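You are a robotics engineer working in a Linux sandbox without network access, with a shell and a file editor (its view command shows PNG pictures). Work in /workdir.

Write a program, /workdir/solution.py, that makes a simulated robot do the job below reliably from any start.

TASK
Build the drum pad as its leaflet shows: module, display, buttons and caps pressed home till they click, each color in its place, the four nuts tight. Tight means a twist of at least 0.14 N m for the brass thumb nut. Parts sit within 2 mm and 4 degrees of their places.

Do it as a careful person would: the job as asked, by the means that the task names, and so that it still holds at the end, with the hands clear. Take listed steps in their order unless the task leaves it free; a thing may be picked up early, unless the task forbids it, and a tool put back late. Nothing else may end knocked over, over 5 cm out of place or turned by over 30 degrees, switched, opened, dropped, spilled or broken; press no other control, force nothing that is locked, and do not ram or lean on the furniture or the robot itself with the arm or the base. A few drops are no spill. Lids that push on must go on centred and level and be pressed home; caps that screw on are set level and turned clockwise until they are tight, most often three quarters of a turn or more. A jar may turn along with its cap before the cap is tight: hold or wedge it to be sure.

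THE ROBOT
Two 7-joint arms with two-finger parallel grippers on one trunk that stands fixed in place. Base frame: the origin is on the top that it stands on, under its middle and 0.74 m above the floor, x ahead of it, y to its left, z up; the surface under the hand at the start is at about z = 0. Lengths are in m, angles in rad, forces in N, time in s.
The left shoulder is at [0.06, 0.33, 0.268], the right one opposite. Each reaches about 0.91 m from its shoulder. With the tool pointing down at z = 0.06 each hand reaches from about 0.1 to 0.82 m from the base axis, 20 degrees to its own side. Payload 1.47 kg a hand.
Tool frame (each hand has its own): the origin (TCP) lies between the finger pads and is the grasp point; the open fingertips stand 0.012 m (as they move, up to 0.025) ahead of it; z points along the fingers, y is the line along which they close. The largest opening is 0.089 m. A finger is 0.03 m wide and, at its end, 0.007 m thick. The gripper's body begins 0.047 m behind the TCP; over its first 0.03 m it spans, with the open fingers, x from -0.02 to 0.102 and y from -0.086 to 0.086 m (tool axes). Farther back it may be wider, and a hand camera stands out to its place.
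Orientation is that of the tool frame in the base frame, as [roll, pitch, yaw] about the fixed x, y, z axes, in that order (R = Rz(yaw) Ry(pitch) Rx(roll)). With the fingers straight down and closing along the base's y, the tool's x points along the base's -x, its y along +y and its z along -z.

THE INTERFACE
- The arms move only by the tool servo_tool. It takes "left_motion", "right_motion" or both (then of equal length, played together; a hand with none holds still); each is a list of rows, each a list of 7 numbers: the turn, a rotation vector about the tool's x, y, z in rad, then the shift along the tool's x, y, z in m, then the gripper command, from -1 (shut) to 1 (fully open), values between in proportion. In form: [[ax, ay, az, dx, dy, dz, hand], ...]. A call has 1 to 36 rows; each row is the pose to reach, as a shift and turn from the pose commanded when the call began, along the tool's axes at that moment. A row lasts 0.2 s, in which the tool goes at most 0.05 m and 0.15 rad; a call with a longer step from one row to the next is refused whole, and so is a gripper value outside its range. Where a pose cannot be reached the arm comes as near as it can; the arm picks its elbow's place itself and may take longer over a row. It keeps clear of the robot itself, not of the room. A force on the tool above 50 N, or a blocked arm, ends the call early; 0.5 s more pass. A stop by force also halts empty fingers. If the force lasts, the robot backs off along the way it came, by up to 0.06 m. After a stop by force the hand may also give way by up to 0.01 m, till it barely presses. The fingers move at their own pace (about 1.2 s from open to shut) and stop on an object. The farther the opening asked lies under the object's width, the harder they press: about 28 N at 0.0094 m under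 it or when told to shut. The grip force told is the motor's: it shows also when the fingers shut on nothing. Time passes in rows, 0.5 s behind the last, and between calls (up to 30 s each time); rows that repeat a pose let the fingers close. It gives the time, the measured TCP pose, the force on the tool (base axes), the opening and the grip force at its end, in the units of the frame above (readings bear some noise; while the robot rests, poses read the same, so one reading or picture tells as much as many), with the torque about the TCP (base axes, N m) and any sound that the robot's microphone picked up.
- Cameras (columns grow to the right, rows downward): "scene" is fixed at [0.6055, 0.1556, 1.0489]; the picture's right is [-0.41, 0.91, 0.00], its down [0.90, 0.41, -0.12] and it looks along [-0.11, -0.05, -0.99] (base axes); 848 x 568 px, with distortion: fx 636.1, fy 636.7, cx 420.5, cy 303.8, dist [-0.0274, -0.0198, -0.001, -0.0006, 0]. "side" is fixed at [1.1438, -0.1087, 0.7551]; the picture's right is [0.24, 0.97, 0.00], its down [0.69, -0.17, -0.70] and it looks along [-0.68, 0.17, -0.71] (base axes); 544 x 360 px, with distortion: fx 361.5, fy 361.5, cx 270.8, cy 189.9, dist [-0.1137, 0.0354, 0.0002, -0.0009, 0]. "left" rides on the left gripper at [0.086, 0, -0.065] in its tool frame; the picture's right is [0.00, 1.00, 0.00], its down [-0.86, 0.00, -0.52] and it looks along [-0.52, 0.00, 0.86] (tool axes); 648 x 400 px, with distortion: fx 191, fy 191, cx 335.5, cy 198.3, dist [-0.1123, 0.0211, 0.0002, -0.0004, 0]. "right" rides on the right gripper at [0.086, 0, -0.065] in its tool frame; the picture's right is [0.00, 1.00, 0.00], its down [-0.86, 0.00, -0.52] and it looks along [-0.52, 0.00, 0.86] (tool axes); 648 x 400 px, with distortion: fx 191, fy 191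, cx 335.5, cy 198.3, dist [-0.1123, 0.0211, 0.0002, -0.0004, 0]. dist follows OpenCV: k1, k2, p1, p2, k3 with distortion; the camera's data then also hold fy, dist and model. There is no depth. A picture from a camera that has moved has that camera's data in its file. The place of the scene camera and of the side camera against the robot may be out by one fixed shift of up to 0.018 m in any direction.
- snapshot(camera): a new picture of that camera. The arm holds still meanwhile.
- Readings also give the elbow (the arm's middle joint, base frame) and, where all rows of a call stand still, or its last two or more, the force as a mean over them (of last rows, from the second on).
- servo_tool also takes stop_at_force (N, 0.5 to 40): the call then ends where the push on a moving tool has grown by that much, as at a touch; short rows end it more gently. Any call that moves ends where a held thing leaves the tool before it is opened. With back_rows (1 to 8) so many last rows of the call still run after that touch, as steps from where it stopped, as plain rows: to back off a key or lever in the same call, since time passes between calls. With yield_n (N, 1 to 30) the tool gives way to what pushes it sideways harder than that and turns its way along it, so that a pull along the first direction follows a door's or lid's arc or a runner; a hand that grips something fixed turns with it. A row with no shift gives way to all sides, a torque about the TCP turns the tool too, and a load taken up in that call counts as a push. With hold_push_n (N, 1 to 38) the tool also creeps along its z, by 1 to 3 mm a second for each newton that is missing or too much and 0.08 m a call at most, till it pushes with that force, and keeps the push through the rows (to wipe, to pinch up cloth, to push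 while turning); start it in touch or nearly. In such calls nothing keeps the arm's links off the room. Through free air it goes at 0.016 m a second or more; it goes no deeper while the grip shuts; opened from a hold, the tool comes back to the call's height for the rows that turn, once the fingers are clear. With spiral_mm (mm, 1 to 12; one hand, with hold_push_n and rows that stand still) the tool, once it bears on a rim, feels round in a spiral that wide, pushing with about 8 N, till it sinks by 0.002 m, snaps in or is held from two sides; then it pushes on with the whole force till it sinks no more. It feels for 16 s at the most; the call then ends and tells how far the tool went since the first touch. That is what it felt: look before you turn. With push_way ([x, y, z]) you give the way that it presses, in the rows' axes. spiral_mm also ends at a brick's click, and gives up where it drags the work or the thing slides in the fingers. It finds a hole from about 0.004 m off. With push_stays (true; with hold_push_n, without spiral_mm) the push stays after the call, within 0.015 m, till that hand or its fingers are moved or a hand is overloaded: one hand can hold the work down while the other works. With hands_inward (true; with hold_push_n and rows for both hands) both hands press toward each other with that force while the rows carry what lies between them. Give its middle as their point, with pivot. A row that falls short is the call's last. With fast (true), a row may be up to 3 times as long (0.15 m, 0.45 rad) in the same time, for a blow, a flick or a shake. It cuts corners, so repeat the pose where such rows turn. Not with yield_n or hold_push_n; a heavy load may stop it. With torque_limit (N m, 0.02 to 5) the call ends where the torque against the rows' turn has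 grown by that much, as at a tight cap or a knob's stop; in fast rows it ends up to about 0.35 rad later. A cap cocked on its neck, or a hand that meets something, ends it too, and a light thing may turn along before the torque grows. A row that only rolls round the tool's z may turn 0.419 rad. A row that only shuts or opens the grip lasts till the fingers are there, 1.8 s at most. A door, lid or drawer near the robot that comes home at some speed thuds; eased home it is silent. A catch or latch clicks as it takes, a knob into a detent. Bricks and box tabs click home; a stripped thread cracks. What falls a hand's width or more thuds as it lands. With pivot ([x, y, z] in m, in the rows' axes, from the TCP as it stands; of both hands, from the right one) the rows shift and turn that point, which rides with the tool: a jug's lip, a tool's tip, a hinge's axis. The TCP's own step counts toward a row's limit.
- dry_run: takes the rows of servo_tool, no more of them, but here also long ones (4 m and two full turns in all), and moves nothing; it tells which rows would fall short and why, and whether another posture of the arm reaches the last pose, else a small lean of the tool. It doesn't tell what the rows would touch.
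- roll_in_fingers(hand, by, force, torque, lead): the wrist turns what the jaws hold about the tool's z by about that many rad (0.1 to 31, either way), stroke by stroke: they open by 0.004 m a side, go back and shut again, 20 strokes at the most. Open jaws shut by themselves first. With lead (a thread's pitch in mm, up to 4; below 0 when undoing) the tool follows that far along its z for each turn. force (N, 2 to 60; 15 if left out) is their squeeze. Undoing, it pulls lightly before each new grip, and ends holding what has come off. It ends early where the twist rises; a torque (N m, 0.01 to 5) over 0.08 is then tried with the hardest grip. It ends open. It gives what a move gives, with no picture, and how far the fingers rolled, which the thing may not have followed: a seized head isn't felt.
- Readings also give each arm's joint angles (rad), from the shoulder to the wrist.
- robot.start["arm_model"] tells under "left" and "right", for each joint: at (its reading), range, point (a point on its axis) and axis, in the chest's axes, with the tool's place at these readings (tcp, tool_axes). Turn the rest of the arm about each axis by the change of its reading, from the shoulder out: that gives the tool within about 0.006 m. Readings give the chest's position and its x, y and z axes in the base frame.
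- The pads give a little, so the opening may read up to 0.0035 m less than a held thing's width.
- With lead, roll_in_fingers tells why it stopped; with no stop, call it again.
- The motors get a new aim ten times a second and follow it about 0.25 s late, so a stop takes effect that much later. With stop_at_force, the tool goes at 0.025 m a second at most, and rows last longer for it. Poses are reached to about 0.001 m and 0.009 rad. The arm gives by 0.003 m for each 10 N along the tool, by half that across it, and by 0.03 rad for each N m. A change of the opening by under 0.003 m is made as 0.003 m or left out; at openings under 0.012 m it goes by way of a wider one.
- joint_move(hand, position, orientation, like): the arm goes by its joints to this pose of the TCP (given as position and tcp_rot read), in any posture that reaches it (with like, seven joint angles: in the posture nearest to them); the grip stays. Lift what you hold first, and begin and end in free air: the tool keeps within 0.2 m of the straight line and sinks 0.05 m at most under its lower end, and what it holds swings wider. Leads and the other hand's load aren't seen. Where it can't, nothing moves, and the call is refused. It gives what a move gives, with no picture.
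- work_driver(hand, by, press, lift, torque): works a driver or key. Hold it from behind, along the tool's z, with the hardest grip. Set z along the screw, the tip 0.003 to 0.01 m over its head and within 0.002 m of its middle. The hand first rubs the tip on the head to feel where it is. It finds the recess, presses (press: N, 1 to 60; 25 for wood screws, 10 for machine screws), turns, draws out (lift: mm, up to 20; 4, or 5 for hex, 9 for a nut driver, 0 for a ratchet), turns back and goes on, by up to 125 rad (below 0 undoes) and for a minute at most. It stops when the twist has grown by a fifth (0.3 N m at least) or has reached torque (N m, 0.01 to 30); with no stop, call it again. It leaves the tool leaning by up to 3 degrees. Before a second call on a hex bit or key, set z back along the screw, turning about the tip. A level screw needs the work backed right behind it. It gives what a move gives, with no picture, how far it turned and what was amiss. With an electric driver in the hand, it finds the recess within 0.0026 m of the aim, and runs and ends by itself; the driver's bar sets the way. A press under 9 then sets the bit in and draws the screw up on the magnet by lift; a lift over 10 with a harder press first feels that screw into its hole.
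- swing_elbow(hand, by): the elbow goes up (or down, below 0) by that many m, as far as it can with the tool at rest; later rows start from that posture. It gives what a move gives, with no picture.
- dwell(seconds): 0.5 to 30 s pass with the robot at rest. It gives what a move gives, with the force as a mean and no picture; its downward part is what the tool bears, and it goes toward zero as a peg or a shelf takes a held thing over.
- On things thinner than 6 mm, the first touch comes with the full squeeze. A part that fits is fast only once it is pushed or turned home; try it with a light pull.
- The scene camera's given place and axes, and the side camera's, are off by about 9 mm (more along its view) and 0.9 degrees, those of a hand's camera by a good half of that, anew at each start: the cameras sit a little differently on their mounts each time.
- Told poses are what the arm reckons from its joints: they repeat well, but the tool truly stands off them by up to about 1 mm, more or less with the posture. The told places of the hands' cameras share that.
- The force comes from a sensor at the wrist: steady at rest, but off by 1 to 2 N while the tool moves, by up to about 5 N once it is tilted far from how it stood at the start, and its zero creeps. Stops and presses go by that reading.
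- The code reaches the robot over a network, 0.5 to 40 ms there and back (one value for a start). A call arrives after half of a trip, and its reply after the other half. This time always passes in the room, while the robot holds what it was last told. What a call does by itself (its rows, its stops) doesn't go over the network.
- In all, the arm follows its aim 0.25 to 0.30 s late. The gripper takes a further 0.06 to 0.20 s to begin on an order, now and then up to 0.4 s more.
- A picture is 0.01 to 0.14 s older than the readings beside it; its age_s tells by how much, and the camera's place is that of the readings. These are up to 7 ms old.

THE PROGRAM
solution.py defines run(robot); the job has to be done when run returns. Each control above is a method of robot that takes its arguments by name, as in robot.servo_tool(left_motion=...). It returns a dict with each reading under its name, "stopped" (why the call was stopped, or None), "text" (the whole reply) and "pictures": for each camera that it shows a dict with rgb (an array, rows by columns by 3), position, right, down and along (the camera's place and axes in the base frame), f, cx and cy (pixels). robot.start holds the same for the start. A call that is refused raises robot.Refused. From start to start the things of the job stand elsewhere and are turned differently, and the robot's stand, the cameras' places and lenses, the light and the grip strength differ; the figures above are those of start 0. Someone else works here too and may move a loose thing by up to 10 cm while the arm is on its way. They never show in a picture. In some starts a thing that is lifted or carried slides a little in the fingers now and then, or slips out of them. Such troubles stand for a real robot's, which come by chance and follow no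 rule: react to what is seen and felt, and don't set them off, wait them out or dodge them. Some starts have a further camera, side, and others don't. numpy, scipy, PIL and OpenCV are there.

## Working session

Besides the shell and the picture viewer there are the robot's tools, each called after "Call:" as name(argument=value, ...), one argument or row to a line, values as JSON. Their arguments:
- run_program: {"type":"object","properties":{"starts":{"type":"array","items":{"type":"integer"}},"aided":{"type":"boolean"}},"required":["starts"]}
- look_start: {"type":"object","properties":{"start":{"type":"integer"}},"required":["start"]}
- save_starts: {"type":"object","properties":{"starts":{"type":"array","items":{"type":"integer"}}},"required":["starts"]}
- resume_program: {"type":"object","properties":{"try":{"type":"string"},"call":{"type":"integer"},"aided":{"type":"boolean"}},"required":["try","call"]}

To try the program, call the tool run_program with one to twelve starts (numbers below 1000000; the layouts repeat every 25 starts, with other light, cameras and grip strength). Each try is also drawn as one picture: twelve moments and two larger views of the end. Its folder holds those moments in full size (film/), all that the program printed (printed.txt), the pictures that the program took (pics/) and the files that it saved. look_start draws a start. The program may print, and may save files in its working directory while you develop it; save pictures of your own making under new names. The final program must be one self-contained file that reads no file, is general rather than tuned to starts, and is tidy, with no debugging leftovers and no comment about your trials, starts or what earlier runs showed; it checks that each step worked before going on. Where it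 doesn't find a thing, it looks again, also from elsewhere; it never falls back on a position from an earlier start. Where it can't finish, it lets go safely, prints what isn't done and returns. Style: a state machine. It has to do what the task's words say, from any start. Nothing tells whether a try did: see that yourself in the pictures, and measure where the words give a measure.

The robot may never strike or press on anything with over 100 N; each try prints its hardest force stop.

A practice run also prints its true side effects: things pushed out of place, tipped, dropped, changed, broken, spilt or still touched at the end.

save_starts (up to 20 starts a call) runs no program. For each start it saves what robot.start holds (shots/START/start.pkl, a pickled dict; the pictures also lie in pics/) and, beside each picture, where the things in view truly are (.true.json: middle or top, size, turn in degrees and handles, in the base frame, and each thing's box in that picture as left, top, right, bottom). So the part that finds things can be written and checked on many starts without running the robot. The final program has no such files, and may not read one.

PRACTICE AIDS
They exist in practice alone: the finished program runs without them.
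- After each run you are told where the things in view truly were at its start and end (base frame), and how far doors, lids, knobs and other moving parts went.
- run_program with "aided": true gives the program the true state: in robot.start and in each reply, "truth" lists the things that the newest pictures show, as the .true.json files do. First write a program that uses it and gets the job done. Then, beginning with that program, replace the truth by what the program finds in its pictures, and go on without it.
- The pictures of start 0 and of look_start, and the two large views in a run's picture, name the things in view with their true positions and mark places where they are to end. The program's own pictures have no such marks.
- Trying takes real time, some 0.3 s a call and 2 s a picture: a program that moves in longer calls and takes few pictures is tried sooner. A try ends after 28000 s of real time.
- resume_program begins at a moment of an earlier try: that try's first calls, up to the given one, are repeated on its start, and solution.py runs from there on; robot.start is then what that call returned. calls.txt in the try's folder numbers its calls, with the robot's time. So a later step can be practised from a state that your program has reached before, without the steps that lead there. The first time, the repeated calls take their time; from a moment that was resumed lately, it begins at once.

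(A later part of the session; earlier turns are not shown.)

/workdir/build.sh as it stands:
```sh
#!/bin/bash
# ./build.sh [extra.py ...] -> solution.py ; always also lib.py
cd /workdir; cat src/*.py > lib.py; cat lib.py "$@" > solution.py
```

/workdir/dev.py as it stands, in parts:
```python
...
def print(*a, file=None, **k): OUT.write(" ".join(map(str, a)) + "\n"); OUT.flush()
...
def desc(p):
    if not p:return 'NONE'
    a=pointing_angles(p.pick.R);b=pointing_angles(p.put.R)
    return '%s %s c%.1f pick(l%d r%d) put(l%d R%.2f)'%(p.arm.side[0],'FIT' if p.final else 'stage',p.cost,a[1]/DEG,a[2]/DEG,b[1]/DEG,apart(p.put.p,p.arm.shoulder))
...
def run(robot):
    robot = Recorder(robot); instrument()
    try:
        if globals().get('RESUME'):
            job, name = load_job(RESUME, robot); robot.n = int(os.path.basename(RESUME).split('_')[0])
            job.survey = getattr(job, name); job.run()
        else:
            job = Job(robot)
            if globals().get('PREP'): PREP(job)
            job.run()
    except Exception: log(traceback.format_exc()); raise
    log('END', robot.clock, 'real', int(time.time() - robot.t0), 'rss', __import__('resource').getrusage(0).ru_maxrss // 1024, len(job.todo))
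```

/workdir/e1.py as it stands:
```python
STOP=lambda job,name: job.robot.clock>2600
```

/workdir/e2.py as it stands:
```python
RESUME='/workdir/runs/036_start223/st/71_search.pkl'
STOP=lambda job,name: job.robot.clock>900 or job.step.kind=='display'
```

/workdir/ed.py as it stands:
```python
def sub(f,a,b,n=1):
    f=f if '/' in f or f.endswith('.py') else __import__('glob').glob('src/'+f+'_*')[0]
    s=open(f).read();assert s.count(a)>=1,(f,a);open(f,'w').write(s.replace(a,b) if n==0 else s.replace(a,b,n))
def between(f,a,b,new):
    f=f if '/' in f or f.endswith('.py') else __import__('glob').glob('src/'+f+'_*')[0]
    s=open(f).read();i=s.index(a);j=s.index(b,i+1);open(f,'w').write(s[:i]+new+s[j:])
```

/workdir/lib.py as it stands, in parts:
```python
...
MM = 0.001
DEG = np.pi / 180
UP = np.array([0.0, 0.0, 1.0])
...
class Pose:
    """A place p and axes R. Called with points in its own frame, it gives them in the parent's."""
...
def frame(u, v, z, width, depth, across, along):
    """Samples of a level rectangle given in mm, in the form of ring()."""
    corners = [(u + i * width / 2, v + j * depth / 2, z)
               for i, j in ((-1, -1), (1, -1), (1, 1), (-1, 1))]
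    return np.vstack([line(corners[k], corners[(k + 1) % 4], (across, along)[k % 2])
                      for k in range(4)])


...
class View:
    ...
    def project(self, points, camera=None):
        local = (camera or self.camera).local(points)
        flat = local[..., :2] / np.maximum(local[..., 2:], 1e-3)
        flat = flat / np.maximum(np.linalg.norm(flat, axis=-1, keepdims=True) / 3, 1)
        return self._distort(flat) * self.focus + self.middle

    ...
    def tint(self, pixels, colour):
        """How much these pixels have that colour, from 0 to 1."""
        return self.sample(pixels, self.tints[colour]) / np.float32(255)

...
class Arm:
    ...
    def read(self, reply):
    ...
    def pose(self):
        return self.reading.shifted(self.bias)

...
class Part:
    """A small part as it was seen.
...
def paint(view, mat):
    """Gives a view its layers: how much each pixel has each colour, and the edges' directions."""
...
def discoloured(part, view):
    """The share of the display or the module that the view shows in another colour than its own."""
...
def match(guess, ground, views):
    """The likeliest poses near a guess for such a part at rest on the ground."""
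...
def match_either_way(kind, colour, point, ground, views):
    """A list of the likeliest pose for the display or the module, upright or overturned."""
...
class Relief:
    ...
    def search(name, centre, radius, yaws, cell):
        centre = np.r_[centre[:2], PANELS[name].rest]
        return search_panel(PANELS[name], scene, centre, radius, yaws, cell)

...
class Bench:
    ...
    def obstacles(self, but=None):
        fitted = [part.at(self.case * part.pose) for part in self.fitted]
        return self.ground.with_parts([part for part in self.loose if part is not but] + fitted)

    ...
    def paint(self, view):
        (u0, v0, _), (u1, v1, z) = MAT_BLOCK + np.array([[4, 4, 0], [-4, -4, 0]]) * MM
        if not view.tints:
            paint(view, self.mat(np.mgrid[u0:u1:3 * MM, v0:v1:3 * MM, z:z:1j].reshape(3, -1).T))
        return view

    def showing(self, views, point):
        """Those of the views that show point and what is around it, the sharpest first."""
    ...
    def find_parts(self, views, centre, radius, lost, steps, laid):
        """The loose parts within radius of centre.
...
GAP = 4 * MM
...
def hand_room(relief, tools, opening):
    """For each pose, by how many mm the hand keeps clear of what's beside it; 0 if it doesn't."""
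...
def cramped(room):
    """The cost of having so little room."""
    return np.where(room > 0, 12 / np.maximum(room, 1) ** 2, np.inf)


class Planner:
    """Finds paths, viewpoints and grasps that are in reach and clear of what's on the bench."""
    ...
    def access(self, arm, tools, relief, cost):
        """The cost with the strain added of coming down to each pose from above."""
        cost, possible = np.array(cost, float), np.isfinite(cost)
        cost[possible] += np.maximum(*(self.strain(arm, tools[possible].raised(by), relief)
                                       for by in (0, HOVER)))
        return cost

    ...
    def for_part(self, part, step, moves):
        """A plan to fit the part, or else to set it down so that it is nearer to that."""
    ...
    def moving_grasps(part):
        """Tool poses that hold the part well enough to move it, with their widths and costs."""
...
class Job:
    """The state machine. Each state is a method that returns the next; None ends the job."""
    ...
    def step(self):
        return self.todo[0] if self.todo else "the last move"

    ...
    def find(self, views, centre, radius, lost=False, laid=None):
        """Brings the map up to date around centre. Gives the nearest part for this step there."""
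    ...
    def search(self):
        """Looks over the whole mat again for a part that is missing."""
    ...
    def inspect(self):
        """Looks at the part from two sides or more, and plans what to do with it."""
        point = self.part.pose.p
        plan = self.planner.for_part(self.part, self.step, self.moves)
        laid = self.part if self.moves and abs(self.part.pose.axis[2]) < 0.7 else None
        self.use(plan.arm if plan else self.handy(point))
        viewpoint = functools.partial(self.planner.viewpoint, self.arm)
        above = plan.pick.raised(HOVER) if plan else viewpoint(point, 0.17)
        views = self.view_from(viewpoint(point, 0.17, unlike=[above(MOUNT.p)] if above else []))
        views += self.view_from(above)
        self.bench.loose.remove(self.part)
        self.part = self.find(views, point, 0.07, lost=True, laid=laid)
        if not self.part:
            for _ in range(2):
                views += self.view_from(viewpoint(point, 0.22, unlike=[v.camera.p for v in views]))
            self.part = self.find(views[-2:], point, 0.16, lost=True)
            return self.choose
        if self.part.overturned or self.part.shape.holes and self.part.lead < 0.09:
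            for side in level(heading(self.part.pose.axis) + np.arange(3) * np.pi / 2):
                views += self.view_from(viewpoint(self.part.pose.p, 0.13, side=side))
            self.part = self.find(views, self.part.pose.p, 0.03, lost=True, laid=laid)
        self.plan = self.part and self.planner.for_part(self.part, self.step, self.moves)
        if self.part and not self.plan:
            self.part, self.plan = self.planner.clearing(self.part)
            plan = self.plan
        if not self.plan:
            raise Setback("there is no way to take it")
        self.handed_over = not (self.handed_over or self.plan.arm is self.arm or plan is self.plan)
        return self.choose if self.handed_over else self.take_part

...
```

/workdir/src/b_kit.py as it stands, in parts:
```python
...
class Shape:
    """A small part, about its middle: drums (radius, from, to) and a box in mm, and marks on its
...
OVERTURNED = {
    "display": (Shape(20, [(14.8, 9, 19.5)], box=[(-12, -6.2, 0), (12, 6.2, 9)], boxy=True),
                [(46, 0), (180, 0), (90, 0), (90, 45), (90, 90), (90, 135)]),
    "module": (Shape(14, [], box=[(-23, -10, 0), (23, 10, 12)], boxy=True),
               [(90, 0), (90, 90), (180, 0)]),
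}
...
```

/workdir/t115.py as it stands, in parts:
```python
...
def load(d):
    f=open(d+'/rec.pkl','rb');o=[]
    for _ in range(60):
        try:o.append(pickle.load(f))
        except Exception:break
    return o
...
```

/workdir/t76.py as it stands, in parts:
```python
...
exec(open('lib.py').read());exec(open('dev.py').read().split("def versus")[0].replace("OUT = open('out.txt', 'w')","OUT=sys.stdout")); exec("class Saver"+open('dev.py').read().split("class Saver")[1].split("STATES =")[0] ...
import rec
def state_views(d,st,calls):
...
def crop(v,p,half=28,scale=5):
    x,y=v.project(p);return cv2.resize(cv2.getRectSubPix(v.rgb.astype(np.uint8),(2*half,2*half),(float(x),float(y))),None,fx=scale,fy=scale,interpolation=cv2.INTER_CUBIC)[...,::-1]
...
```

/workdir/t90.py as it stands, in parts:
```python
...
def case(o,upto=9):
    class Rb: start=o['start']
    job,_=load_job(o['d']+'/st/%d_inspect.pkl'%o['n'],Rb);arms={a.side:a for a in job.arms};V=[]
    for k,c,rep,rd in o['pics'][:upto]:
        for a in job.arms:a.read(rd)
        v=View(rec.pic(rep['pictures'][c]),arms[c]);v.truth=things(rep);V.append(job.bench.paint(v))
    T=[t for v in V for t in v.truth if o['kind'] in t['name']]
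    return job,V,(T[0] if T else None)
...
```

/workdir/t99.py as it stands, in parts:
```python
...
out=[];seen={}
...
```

```bash
cd /workdir; grep -v "servo\|look \|joint" runs/037_start223/out.txt | cut -c1-140 | head -50
```

```text
STATE #71 0.0 search the blue module at (-54, 19) wall 0
SETBACK the blue module at (-54, 19) it is nowhere to be seen
Setback with the blue module at (-54, 19): it is nowhere to be seen.
STATE #97 146.7 recover the blue module at (-54, 19) wall 129
STATE #100 181.6 search the blue module at (-54, 19) wall 155
STATE #127 205.8 inspect the blue module at (-54, 19) wall 301
SETBACK the blue module at (-54, 19) there is no way to take it
Setback with the blue module at (-54, 19): there is no way to take it.
STATE #138 259.2 recover the blue module at (-54, 19) wall 354
STATE #141 267.9 search the blue module at (-54, 19) wall 362
SETBACK the blue module at (-54, 19) it is nowhere to be seen
Setback with the blue module at (-54, 19): it is nowhere to be seen.
STATE #167 291.4 recover the blue module at (-54, 19) wall 507
STATE #172 327.9 search the blue module at (-54, 19) wall 534
STATE #203 356.1 inspect the blue module at (-54, 19) wall 668
SETBACK the blue module at (-54, 19) there is no way to take it
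Setback with the blue module at (-54, 19): there is no way to take it.
STATE #214 403.4 recover the blue module at (-54, 19) wall 716
STATE #217 411.4 search the blue module at (-54, 19) wall 723
SETBACK the blue module at (-54, 19) it is nowhere to be seen
Setback with the blue module at (-54, 19): it is nowhere to be seen.
STATE #245 437.3 recover the blue module at (-54, 19) wall 857
STATE #248 471.5 search the blue module at (-54, 19) wall 882
SETBACK the blue module at (-54, 19) it is nowhere to be seen
Setback with the blue module at (-54, 19): it is nowhere to be seen.
STATE #276 496.8 recover the blue module at (-54, 19) wall 1022
STATE #281 533.5 search the blue module at (-54, 19) wall 1048
SETBACK the blue module at (-54, 19) it is nowhere to be seen
Setback with the blue module at (-54, 19): it is nowhere to be seen.
STATE #308 555.3 recover the blue module at (-54, 19) wall 1177
STATE #311 589.6 search the blue module at (-54, 19) wall 1201
STATE #337 611.3 inspect the blue module at (-54, 19) wall 1327
SETBACK the blue module at (-54, 19) there is no way to take it
Setback with the blue module at (-54, 19): there is no way to take it.
STATE #348 660.8 recover the blue module at (-54, 19) wall 1379
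STATE #350 667.0 finish the blue module at (-54, 19) wall 1384
Not done: the blue module at (-54, 19), the slate display at (0, 52), the plate, the brass nut at (-100, -72), the brass nut at (100, 72), t
END 669.1 real 1386 rss 351 19
```

```bash
cd /workdir && cat > t126.py <<'E'
from t76 import *
d='runs/037_start223'
r0=rec.load(d);r=[r0[0]]+[('x',{},('skip',))]*71+r0[1:]
rec.load=lambda d:r
job,V=state_views(d,'127_inspect.pkl',range(128,139));b=job.bench
p=np.array([0.521,-0.197,0.03]);print([v.call for v in V],job.part.score)
job.planner=Planner(b,job.arms);part=job.part
V=[b.paint(v) for v in V]
for W in (V[:2],V):
    sh=b.showing(W,p);print([v.call for v in sh])
    for f in match(Part('module','blue',Pose(p),True),b.ground,sh)[:2]:print(round(f.score,2),round(f.pose.tilt/DEG),((f.pose.p-p)/MM).round(),round(f.pose.yaw/DEG),np.mean([discoloured(f,v) for v in sh]).round(2))
    print([(q.kind,round(q.score,2)) for q in b.find_parts(W,p,0.07,job.step.shades,[job.step],None)])
print([v.tint(v.project(p[None]+UP*.005),'slate').round(2) for v in V])
relief=b.obstacles(part);tools,widths,cost=Planner.moving_grasps(part)
for w in np.unique(widths):
    room=hand_room(relief,tools[widths==w],w+2*GAP);print(w,len(room),(room>0).sum(), [np.isfinite(job.planner.access(a,tools[widths==w],relief,cramped(room))).sum() for a in job.arms])
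print(desc(job.planner.for_part(part,job.step,0)))
row=[crop(v,p,45,4) for v in V[:6]];row+=[0*row[0]]*(6-len(row))
cv2.imwrite('v/a.png',np.vstack([np.hstack(row[:3]),np.hstack(row[3:])]))
E
python3 t126.py
```

```text
Traceback (most recent call last):
  File "/workdir/t126.py", line 5, in <module>
    job,V=state_views(d,'127_inspect.pkl',range(128,139));b=job.bench
          ~~~~~~~~~~~^^^^^^^^^^^^^^^^^^^^^^^^^^^^^^^^^^^^
  File "/workdir/t76.py", line 7, in state_views
    job,name=load_job(d+'/st/'+st,Rb);arms={a.side:a for a in job.arms};V=[]
             ~~~~~~~~^^^^^^^^^^^^^^^^
  File "<string>", line 9, in load_job
AttributeError: 'Job' object has no attribute 'state'. Did you mean: 'take'?
```

```bash
cd /workdir && sed -i 's/^import rec$/import rec;Job.state=Job.choose/' t76.py && python3 t126.py
```

```text
[130, 132, 134, 136, 138] 0.30130327024911446
[130, 132]
0.34 90 [-0.  0.  5.] 27 0.21
0.34 90 [-1.  2.  5.] -153 0.39
[('module', 0.43)]
[134, 138, 136, 130, 132]
0.17 90 [1. 0. 5.] -156 0.27
0.17 90 [ 2. -1.  5.] 24 0.2
[]
[array([1.], dtype=float32), array([1.], dtype=float32), array([1.], dtype=float32), array([1.], dtype=float32), array([0.], dtype=float32)]
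0.02 350 0 [np.int64(0), np.int64(0)]
0.046 350 2 [np.int64(2), np.int64(2)]
r stage c71.4 pick(l0 r0) put(l0 R0.59)
```

View /workdir/v/a.png

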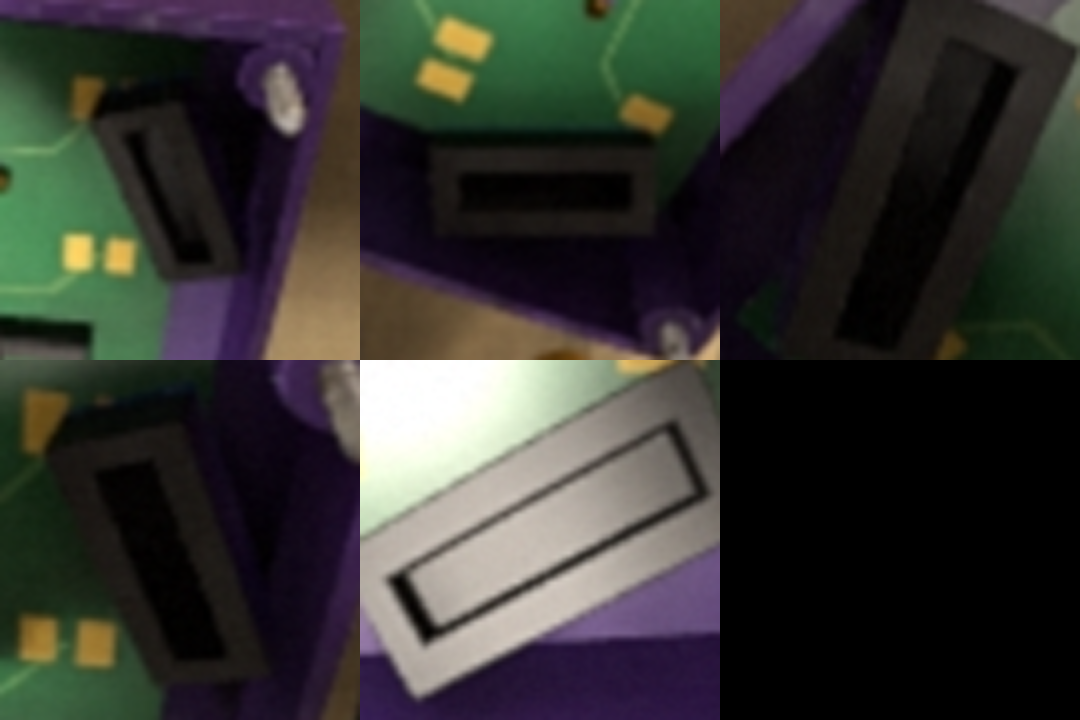

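```bash
cd /workdir && cat t90.py | head -30; echo ----; cat t91.py; echo; ls -la box*.pkl; grep -l "box2" t*.py
```

```text
exec(open('t76.py').read().split("\nif __name__")[0])
import os,re,glob
def inspections(d,kinds):
    r=None
    for blk in open(d+'/out.txt').read().split('STATE ')[1:]:
        w=blk.split('\n')[0].split()
        kind=next((k for k in kinds if k in w),None)
        if w[2]!='inspect' or not kind:continue
        calls=[int(x) for x in re.findall(r'#(\d+) look',blk)]
        if len(calls)<2:continue
        r=r or rec.load(d);n=int(w[0][1:])
        pics=[(k,r[k][1]['camera'],r[k][2],next(r[j][2] for j in range(k,0,-1) if not isinstance(r[j][2],tuple) and 'left_position' in r[j][2])) for k in calls]
        yield dict(d=d,n=n,kind=kind,pics=pics,start={k:v for k,v in r[0][2].items() if k!='pictures'})
def case(o,upto=9):
    class Rb: start=o['start']
    job,_=load_job(o['d']+'/st/%d_inspect.pkl'%o['n'],Rb);arms={a.side:a for a in job.arms};V=[]
    for k,c,rep,rd in o['pics'][:upto]:
        for a in job.arms:a.read(rd)
        v=View(rec.pic(rep['pictures'][c]),arms[c]);v.truth=things(rep);V.append(job.bench.paint(v))
    T=[t for v in V for t in v.truth if o['kind'] in t['name']]
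    return job,V,(T[0] if T else None)
if __name__=='__main__':
    out=[o for d in sorted(glob.glob('runs/0*_start*')) if d[5:8] in sys.argv[2:] for o in inspections(d,('display','module'))]
    pickle.dump(out,open(sys.argv[1],'wb'));print(len(out))
----
exec(open('t90.py').read().split("\nif __name__")[0])
D=[o for f in sys.argv[1].split(',') for o in pickle.load(open(f,'rb'))];M={};S={};E={}
for o in D[int(sys.argv[2])::2]:
    job,V,t=case(o,int(sys.argv[3]) if len(sys.argv)>3 else 2)
    if not t:continue
    p=np.array(t['centre']);k=o['kind'];c='slate' if k=='display' else 'blue';vs=job.bench.showing(V,p)
    if len(vs)<2 or p[2]>.03:continue
    fits=[f for ov in (False,True) for f in match(Part(k,c,Pose(p+[.002,-.001,0]),ov),job.bench.ground,vs)]
    fits.sort(key=lambda f:-f.score);key=(k,t['tilt']>40)
    if not fits:print('none',o['d'],o['n'],k,t['tilt']);continue
    good=[f for f in fits if abs(f.pose.tilt/DEG-t['tilt'])<30 and f.overturned==key[1]];wrong=[f.score for f in fits if f not in good]
    m=max([g.score for g in good],default=0)-max(wrong,default=0);M.setdefault(key,[]).append(round(m,2))
    if good:
        S.setdefault(key,[]).append((good[0].score,np.mean([discoloured(good[0],v) for v in vs])))
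        b=polish(turn_to_tab(good[0],vs),vs,good[0].freedom,(1.5,1,1));e=np.linalg.norm(b.pose.p-p)/MM;y=abs(wrap(b.pose.yaw-t['yaw']*DEG))/DEG*(not key[1])
        E.setdefault(key,[]).append((e,y))
    if m<0.1 or e>3 or y>5:print(o['d'][5:],o['n'],k,'true',t['tilt'],t['yaw'],[(round(float(f.score),2),int(f.pose.tilt/DEG),int(f.pose.yaw/DEG),f.overturned*1) for f in fits[:3]],'m %.2f off %.1f yaw %.1f'%(m,e,y))
for k in S:print(k,len(M[k]),'margin',np.percentile(M[k],[0,5,25,50]).round(2),'score,stain',np.percentile(S[k],[0,50,100],axis=0).T.round(2).tolist(),'err',np.percentile(E[k],[50,90,100],axis=0).T.round(1).tolist())

-rw-r--r-- 1 agent agent  72771992 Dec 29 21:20 box.pkl
-rw-r--r-- 1 agent agent 160577410 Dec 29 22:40 box2.pkl
t92.py
t93.py
t95.py
t98.py
t99.py
```

```bash
cd /workdir && cat > t127.py <<'E'
exec(open('t90.py').read().split("\nif __name__")[0])
import builtins
base=OVERTURNED['module'];rests=base[1]
VAR={'base':base[0],'slot':Shape(14,[],bottom=frame(0,0,0,36.6,8.8,8,2),box=[(-23,-10,0),(23,10,12)],boxy=True)}
def cases():
    if sys.argv[1]=='1':
        d='runs/037_start223';r0=rec.load(d);r=[r0[0]]+[('x',{},('skip',))]*71+r0[1:];rec.load=lambda d:r
        for n in(127,203,337):
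            job,V=state_views(d,'%d_inspect.pkl'%n,range(n+1,n+12));V=[job.bench.paint(v) for v in V]
            for W in(V[:2],V):yield (d,n),job,W,dict(centre=[0.521,-0.197,0.03],tilt=180)
    for f in('box.pkl','box2.pkl'):
        for o in [o for o in pickle.load(open(f,'rb')) if o['kind']=='module'][int(sys.argv[1])::2]:
            job,V,t=case(o,5)
            if t:yield (o['d'],o['n']),job,V,t
R={k:[] for k in VAR}
for name,job,V,t in cases():
    p=np.array(t['centre']);vs=job.bench.showing(V,p);row=[]
    if len(vs)<2 or p[2]>.035:continue
    for k,s in VAR.items():
        OVERTURNED['module']=(s,rests)
        f=match_either_way('module','blue',p+[.002,-.001,0],job.bench.ground,vs)
        row.append((round(f[0].score,2),round(f[0].pose.tilt/DEG),round(np.linalg.norm(f[0].pose.p-p)/MM)) if f else (0,-99,99));R[k].append(abs(row[-1][1]-t['tilt'])<30)
    if t['tilt']>150 or row[0][1]!=row[1][1] or not R['slot'][-1]:print(name[0][5:],name[1],len(vs),'true',t['tilt'],row)
print({k:(sum(v),len(v)) for k,v in R.items()})
E
export OMP_NUM_THREADS=1; time (python3 t127.py 0 > o1.txt 2>&1 & python3 t127.py 1 > o2.txt 2>&1; wait); cat o1.txt o2.txt | cut -c1-150
```

```text
031_start59 386 4 true 175 [(0.64, 180, 1), (0.51, 180, 1)]
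031_start67 375 2 true 42 [(0.52, 0, 5), (0.52, 0, 5)]
{'base': (33, 34), 'slot': (33, 34)}
037_start223 127 2 true 180 [(0.43, 180, 1), (0.36, 180, 1)]
037_start223 127 5 true 180 [(0.17, 90, 5), (0.17, 90, 5)]
037_start223 203 2 true 180 [(0.44, 180, 1), (0.38, 180, 1)]
037_start223 203 5 true 180 [(0.09, 90, 7), (0.08, 90, 7)]
037_start223 337 2 true 180 [(0.42, 180, 0), (0.37, 180, 1)]
037_start223 337 5 true 180 [(0, -99, 99), (0, -99, 99)]
031_start54 385 3 true 175 [(0.49, 180, 1), (0.31, 180, 1)]
{'base': (37, 40), 'slot': (37, 40)}
real	1m31.616s
user	2m33.826s
sys	0m0.542s
```

```bash
cd /workdir && cat > p1.py <<'E'
from ed import *
sub('h','''            self.part = self.find(views, self.part.pose.p, 0.03, lost=True, laid=laid)
        self.plan = self.part and self.planner.for_part(self.part, self.step, self.moves)
        if self.part and not self.plan:
''','''            closer = self.find(views, self.part.pose.p, 0.03, lost=True, laid=laid)
            self.part = closer or self.part
            if self.part not in self.bench.loose:
                self.bench.loose.append(self.part)
        self.plan = self.planner.for_part(self.part, self.step, self.moves)
        if not self.plan:
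''')
sub('dev.py','''job.survey = getattr(job, name); job.run()''','''s0 = Job.survey
            def first(job): Job.survey = s0; return getattr(job, name)
            Job.survey = first; job.run()''')
E
python3 p1.py; sed -i 's/>900/>1300/' e2.py; ./build.sh dev.py e2.py; awk 'length>100' src/*.py
```

```text
(no output)
```

Call:
resume_program(
  try="036_start223",
  call=71,
  aided=true,
)

```text
start 223: the program ran to its end; ended at 352 s after 126 calls; force stops 0; side effects: none; picture: runs/038_start223/film.png
truly, at the start (base frame, m): encoder board middle [0.448, 0.175, 0.045], turned 90.0 degrees; face plate middle [0.465, -0.41, 0.025], turned 90.0 degrees; controller module middle [0.669, -0.273, 0.016], turned -75.0 degrees; round display middle [0.665, 0.032, 0.019], turned -111.0 degrees; brass thumb nut middle [0.562, -0.27, 0.016], turned -128.0 degrees; brass thumb nut middle [0.589, -0.401, 0.016], turned -17.0 degrees; brass thumb nut middle [0.541, 0.14, 0.016], turned 173.0 degrees; brass thumb nut middle [0.646, 0.158, 0.016], turned -3.0 degrees; arcade button middle [0.562, 0.204, 0.022], turned -166.0 degrees; arcade button middle [0.597, 0.009, 0.022], turned -128.0 degrees; arcade button middle [0.56, 0.258, 0.022], turned 66.0 degrees; arcade button middle [0.546, 0.033, 0.023], turned 162.0 degrees; arcade button middle [0.664, 0.273, 0.022], turned 3.0 degrees; arcade button middle [0.614, 0.102, 0.023], turned 168.0 degrees; arcade button middle [0.548, 0.095, 0.023], turned 129.0 degrees; arcade button middle [0.672, 0.091, 0.021], turned -70.0 degrees
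truly, at the end (base frame, m): encoder board middle [0.485, -0.11, 0.045], turned 90.0 degrees; face plate middle [0.465, -0.41, 0.025], turned 90.0 degrees; controller module middle [0.467, -0.164, 0.033], turned 90.0 degrees; round display middle [0.665, 0.032, 0.019], turned -111.0 degrees; brass thumb nut middle [0.562, -0.27, 0.016], turned -127.0 degrees; brass thumb nut middle [0.589, -0.401, 0.016], turned -17.0 degrees; brass thumb nut middle [0.541, 0.14, 0.016], turned 173.0 degrees; brass thumb nut middle [0.646, 0.158, 0.016], turned -2.0 degrees; arcade button middle [0.562, 0.204, 0.022], turned -166.0 degrees; arcade button middle [0.597, 0.008, 0.022], turned -128.0 degrees; arcade button middle [0.56, 0.258, 0.022], turned 66.0 degrees; arcade button middle [0.546, 0.033, 0.023], turned 162.0 degrees; arcade button middle [0.664, 0.273, 0.022], turned 3.0 degrees; arcade button middle [0.614, 0.102, 0.023], turned 168.0 degrees; arcade button middle [0.548, 0.095, 0.023], turned 129.0 degrees; arcade button middle [0.672, 0.091, 0.021], turned -70.0 degrees
```

```bash
cd /workdir; cat > t128.py <<'E'
import glob,re,numpy as np
for d in sorted(glob.glob('runs/03[46]_start*')):
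    for blk in open(d+'/out.txt').read().split('STATE ')[1:]:
        if 'fit_part the slate' not in blk.split('\n')[0]:continue
        h=re.search(r'  held (.*)',blk);e=re.search(r'height (\S+) clicked (\w+) xy (.*)',blk);i=re.search(r'in_fingers (.*)',blk)
        if not e:continue
        P=re.findall(r'over floor (\S+)',blk);side=re.search(r'look (\w)',blk)[1];b=re.search(r'board ERR (\[.*?\])',blk)
        print(d[5:],side,i[1],re.sub(r'\s+',' ',h[1])[:100],'|',P,e[1],e[3],b and b[1])
E
python3 t128.py; sed -n '/fit_part the slate/,/STATE/p' runs/036_start106/out.txt | cut -c1-110 | head -50
```

```text
034_start219 l [-0.1  1.2] [ 0.19 0. 24.53] [-0. -0. 1.54] ERR [-1.6 -0.73 0.19] tilt 0.1/0 yaw 0.72 | ['1.5'] -0.5 [ 0.04 -0.44] [ -1.03   0.05 -20.  ]
034_start220 l [-0. -1.] [-0.32 0. 25.21] [ 0. 0. -1.07] ERR [-0.36 -0.82 -0.51] tilt 0.1/0 yaw 2.06 | ['7.9', '1.4'] -0.6 [0.67 0.45] [ -0.88  -0.35 -20.  ]
034_start222 l [-0.1  1. ] [ 0.4 0.01 24.86] [ 0. -0. 1.1] ERR [-0.32 -0.18 0.29] tilt 0.1/0 yaw -0.77 | ['1.4'] -0.6 [0.73 0.84] [ -0.5    0.04 -20.  ]
034_start223 l [-0.4  1.2] [-0.84 0.01 25.58] [-0. -0. 1.] ERR [ 0.78 1.11 -0.19] tilt 0.1/0 yaw 0.01 | ['1.4'] -0.6 [0.55 0.41] [  0.44   0.21 -20.  ]
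034_start224 l [-0.1 -3.4] [-0.64 -0. 25.27] [ 0. 0. -3.33] ERR [-1.37 -0.05 -0.01] tilt 0.1/1 yaw 0.15 | ['8.0'] 6.0 [-0.45 -0.1 ] [ -0.88   0.55 -20.  ]
034_start225 l [ 0.  -0.1] [-0.47 0.01 24.85] [ 0. -0. 0.29] ERR [0.14 0.07 0.2 ] tilt 0.3/0 yaw 1.91 | ['9.3', '1.4'] -0.6 [0.79 0.85] [  0.58  -0.29 -20.  ]
034_start226 l [-0.2  0.2] [ 0.76 -0. 25.14] [0. 0. 0.05] ERR [-0.58 0.33 0.19] tilt 0.2/0 yaw -1.21 | ['1.2'] -0.8 [0.31 0.48] [ -0.75   0.62 -20.  ]
034_start228 r [-0.1  1.1] [ 0.6 0.01 24.9 ] [ 0. -0. 1.11] ERR [-0.05 -0.17 0.3 ] tilt 0.1/0 yaw -0.02 | ['1.3'] -0.7 [-0.29  0.07] [  0.02  -0.26 -20.  ]
034_start242 r [-0.1 -1.2] [ 0.37 0. 25.36] [ 0. -0. -0.98] ERR [1.27 0.28 0.6 ] tilt 0.0/0 yaw -0.83 | ['1.8'] -0.2 [ 0.52 -0.1 ] [  1.     1.03 -20.  ]
034_start250 l [0.1 1.8] [ 0.25 -0. 25.28] [-0. -0. 1.86] ERR [0.4 0.44 0. ] tilt 0.2/0 yaw -0.78 | ['1.6'] -0.4 [0.25 0.01] [  0.62   0.39 -20.  ]
036_start102 r [-0.   1.3] [ 0.65 0.01 25.57] [0. 0. 1.84]  | ['7.9', '9.2', '1.3'] -0.7 [-0.56 -0.44] None
036_start106 r [-0.2 -0.9] [-0.55 0.01 25.14] [ 0. 0. -0.71]  | ['8.2', '8.5', '1.3'] -0.7 [-0.28  0.45] None
036_start200 l [-0.4 -0.2] [-0.35 0. 24.41] [-0. -0. -0.15]  | ['8.3', '1.8'] -0.2 [0.66 0.03] None
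036_start217 r [-0.1 -0.7] [ 0.33 0.01 25.02] [ 0.01 -0. -0.46]  | ['8.4', '9.5', '1.6'] -0.4 [0.78 0.08] None
036_start219 l [0.1 0.3] [-0.26 0.01 25.19] [ 0.01 -0. 0.43]  | ['1.2'] -0.8 [0.51 0.33] None
036_start220 l [0.3 0.1] [ 0.17 0.01 23.67] [ 0. -0. -0.05]  | ['1.5'] -0.5 [0.28 0.22] None
036_start222 l [-0.1  2.1] [-0.46 -0. 25.54] [ 0.01 -0. 2.09]  | ['1.4'] -0.6 [0.09 0.61] None
036_start225 l [-0.5 -0.7] [-0.79 0.01 25.45] [ 0. 0. -0.5]  | ['8.5', '8.9', '1.1'] -0.9 [0.26 0.27] None
036_start250 l [-0.3  1.3] [-0.54 0. 24.89] [-0. -0.01 1.53]  | ['1.2'] -0.8 [-0.11  0.07] None
STATE #113 168.8 fit_part the slate display at (0, 52) wall 480
     #114 172.0 r servo n13 [ 433.7 -110.9  114.9] w30.1 F [-0.2, -0.3, 0.7] Tz 0.01 q3 0.251  
     #115 look right
  in_fingers [-0.2 -0.9]
  fit_edges n337 share 0.83 [-0.24  0.56 -0.11  0.   -0.    0.21]
  held [-0.55  0.01 25.14] [ 0.    0.   -0.71] 
   board 
     #116 172.9 r servo n1 [ 433.8 -111.   114.7] w30.1 F [-0.2, -0.3, 0.5] Tz 0.0 q3 0.251  
     #117 175.0 r servo n8 [ 433.8 -110.9   76.9] w30.1 F [0.1, -0.4, 0.5] Tz 0.0 q3 0.246 {'stop_at_force': 5
     #118 176.4 r servo n5 [ 433.9 -110.6   71.6] w30.1 F [0.0, -0.2, 0.5] Tz 0.0 q3 0.244 {'stop_at_force': 4
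     #119 177.2 r servo n1 [ 434.2 -110.3   71.6] w30.1 F [-2.5, -1.6, 7.2] Tz 0.03 q3 0.244  
     #120 177.9 r servo n1 [ 434.2 -110.3   71.6] w30.1 F [-2.5, -1.6, 10.3] Tz 0.03 q3 0.244  
     #121 178.7 r servo n1 [ 434.2 -110.3   71.6] w30.1 F [-3.3, -2.4, 12.6] Tz 0.04 q3 0.244  
     #122 179.4 r servo n1 [ 434.3 -110.3   71.5] w30.1 F [-3.6, -0.8, 14.3] Tz 0.03 q3 0.244  
     #123 180.2 r servo n1 [ 433.8 -110.5   71.7] w30.1 F [0.1, -0.4, 0.4] Tz 0.0 q3 0.244  
  pressed calls 6 over floor 8.2 False
     #124 180.9 r servo n1 [ 433.5 -110.5   76. ] w30.1 F [0.1, -0.3, 0.4] Tz 0.0 q3 0.246  
     #125 181.7 r servo n1 [ 434.8 -111.6   75.8] w30.1 F [0.0, -0.1, 0.4] Tz 0.0 q3 0.246  
     #126 182.9 r servo n5 [ 434.7 -111.3   72.1] w30.1 F [-0.1, 0.2, 0.7] Tz 0.01 q3 0.244 {'stop_at_force': 
     #127 183.7 r servo n1 [ 434.9 -111.3   72.1] w30.1 F [-3.0, -1.2, 7.5] Tz 0.0 q3 0.244  
     #128 184.4 r servo n1 [ 434.9 -111.2   72. ] w30.1 F [-2.8, -1.0, 10.9] Tz -0.01 q3 0.244  
     #129 185.2 r servo n1 [ 434.9 -111.2   72. ] w30.1 F [-3.6, -1.5, 13.0] Tz -0.03 q3 0.244  
     #130 185.9 r servo n1 [ 434.8 -111.2   72. ] w30.1 F [-3.0, -2.4, 14.4] Tz -0.02 q3 0.244  
     #131 186.7 r servo n1 [ 434.1 -111.3   72. ] w30.1 F [0.2, 0.7, 0.7] Tz 0.01 q3 0.244  
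  pressed calls 6 over floor 8.5 False
     #132 187.4 r servo n1 [ 433.9 -111.4   76. ] w30.1 F [0.1, 0.1, 0.7] Tz 0.01 q3 0.246  
     #133 188.2 r servo n1 [ 432.7 -112.2   76. ] w30.1 F [0.4, -0.1, 0.4] Tz 0.01 q3 0.246  
     #134 188.9 r servo n1 [ 433.8 -112.3   74.9] w30.1 F [0.2, 0.1, 0.5] Tz -0.01 q3 0.244  
     #135 190.2 r servo n4 [ 434.3 -111.6   72. ] w30.1 F [0.1, 2.0, 1.0] Tz 0.01 q3 0.244 {'stop_at_force': 4
     #136 190.9 r servo n1 [ 434.2 -111.6   72. ] w30.1 F [-0.3, 1.2, 5.5] Tz 0.01 q3 0.244  
     #137 191.7 r servo n1 [ 433.  -111.4   66.3] w30.1 F [0.6, 2.5, 1.9] Tz 0.0 q3 0.243  
     #138 192.4 r servo n1 [ 433.5 -111.3   65.9] w30.1 F [-2.7, -0.6, 10.0] Tz 0.02 q3 0.243  
     #139 193.2 r servo n1 [ 433.9 -111.3   65.7] w30.1 F [-4.2, -1.1, 16.0] Tz 0.05 q3 0.243  
     #140 193.9 r servo n1 [ 433.8 -110.9   64.9] w30.1 F [-6.7, -2.1, 21.2] Tz 0.0 q3 0.241  {'heard': 'snap'
     #141 194.8 r servo n1 [ 432.9 -111.3   64.8] w30.1 F [1.5, 3.4, 0.6] Tz 0.0 q3 0.241  
  pressed calls 7 over floor 1.3 True
  height -0.7 clicked True xy [-0.28  0.45]
     #142 195.7 r servo n1 [ 432.7 -111.9   64.2] w38.7 F [0.0, 0.2, 0.6] Tz 0.01 q3 0.239  
STATE #142 195.7 press the slate display at (0, 52) wall 557
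```

```bash
cd /workdir && cp -r src src_c14b && ./build.sh dev.py e1.py
```

```text
(no output)
```

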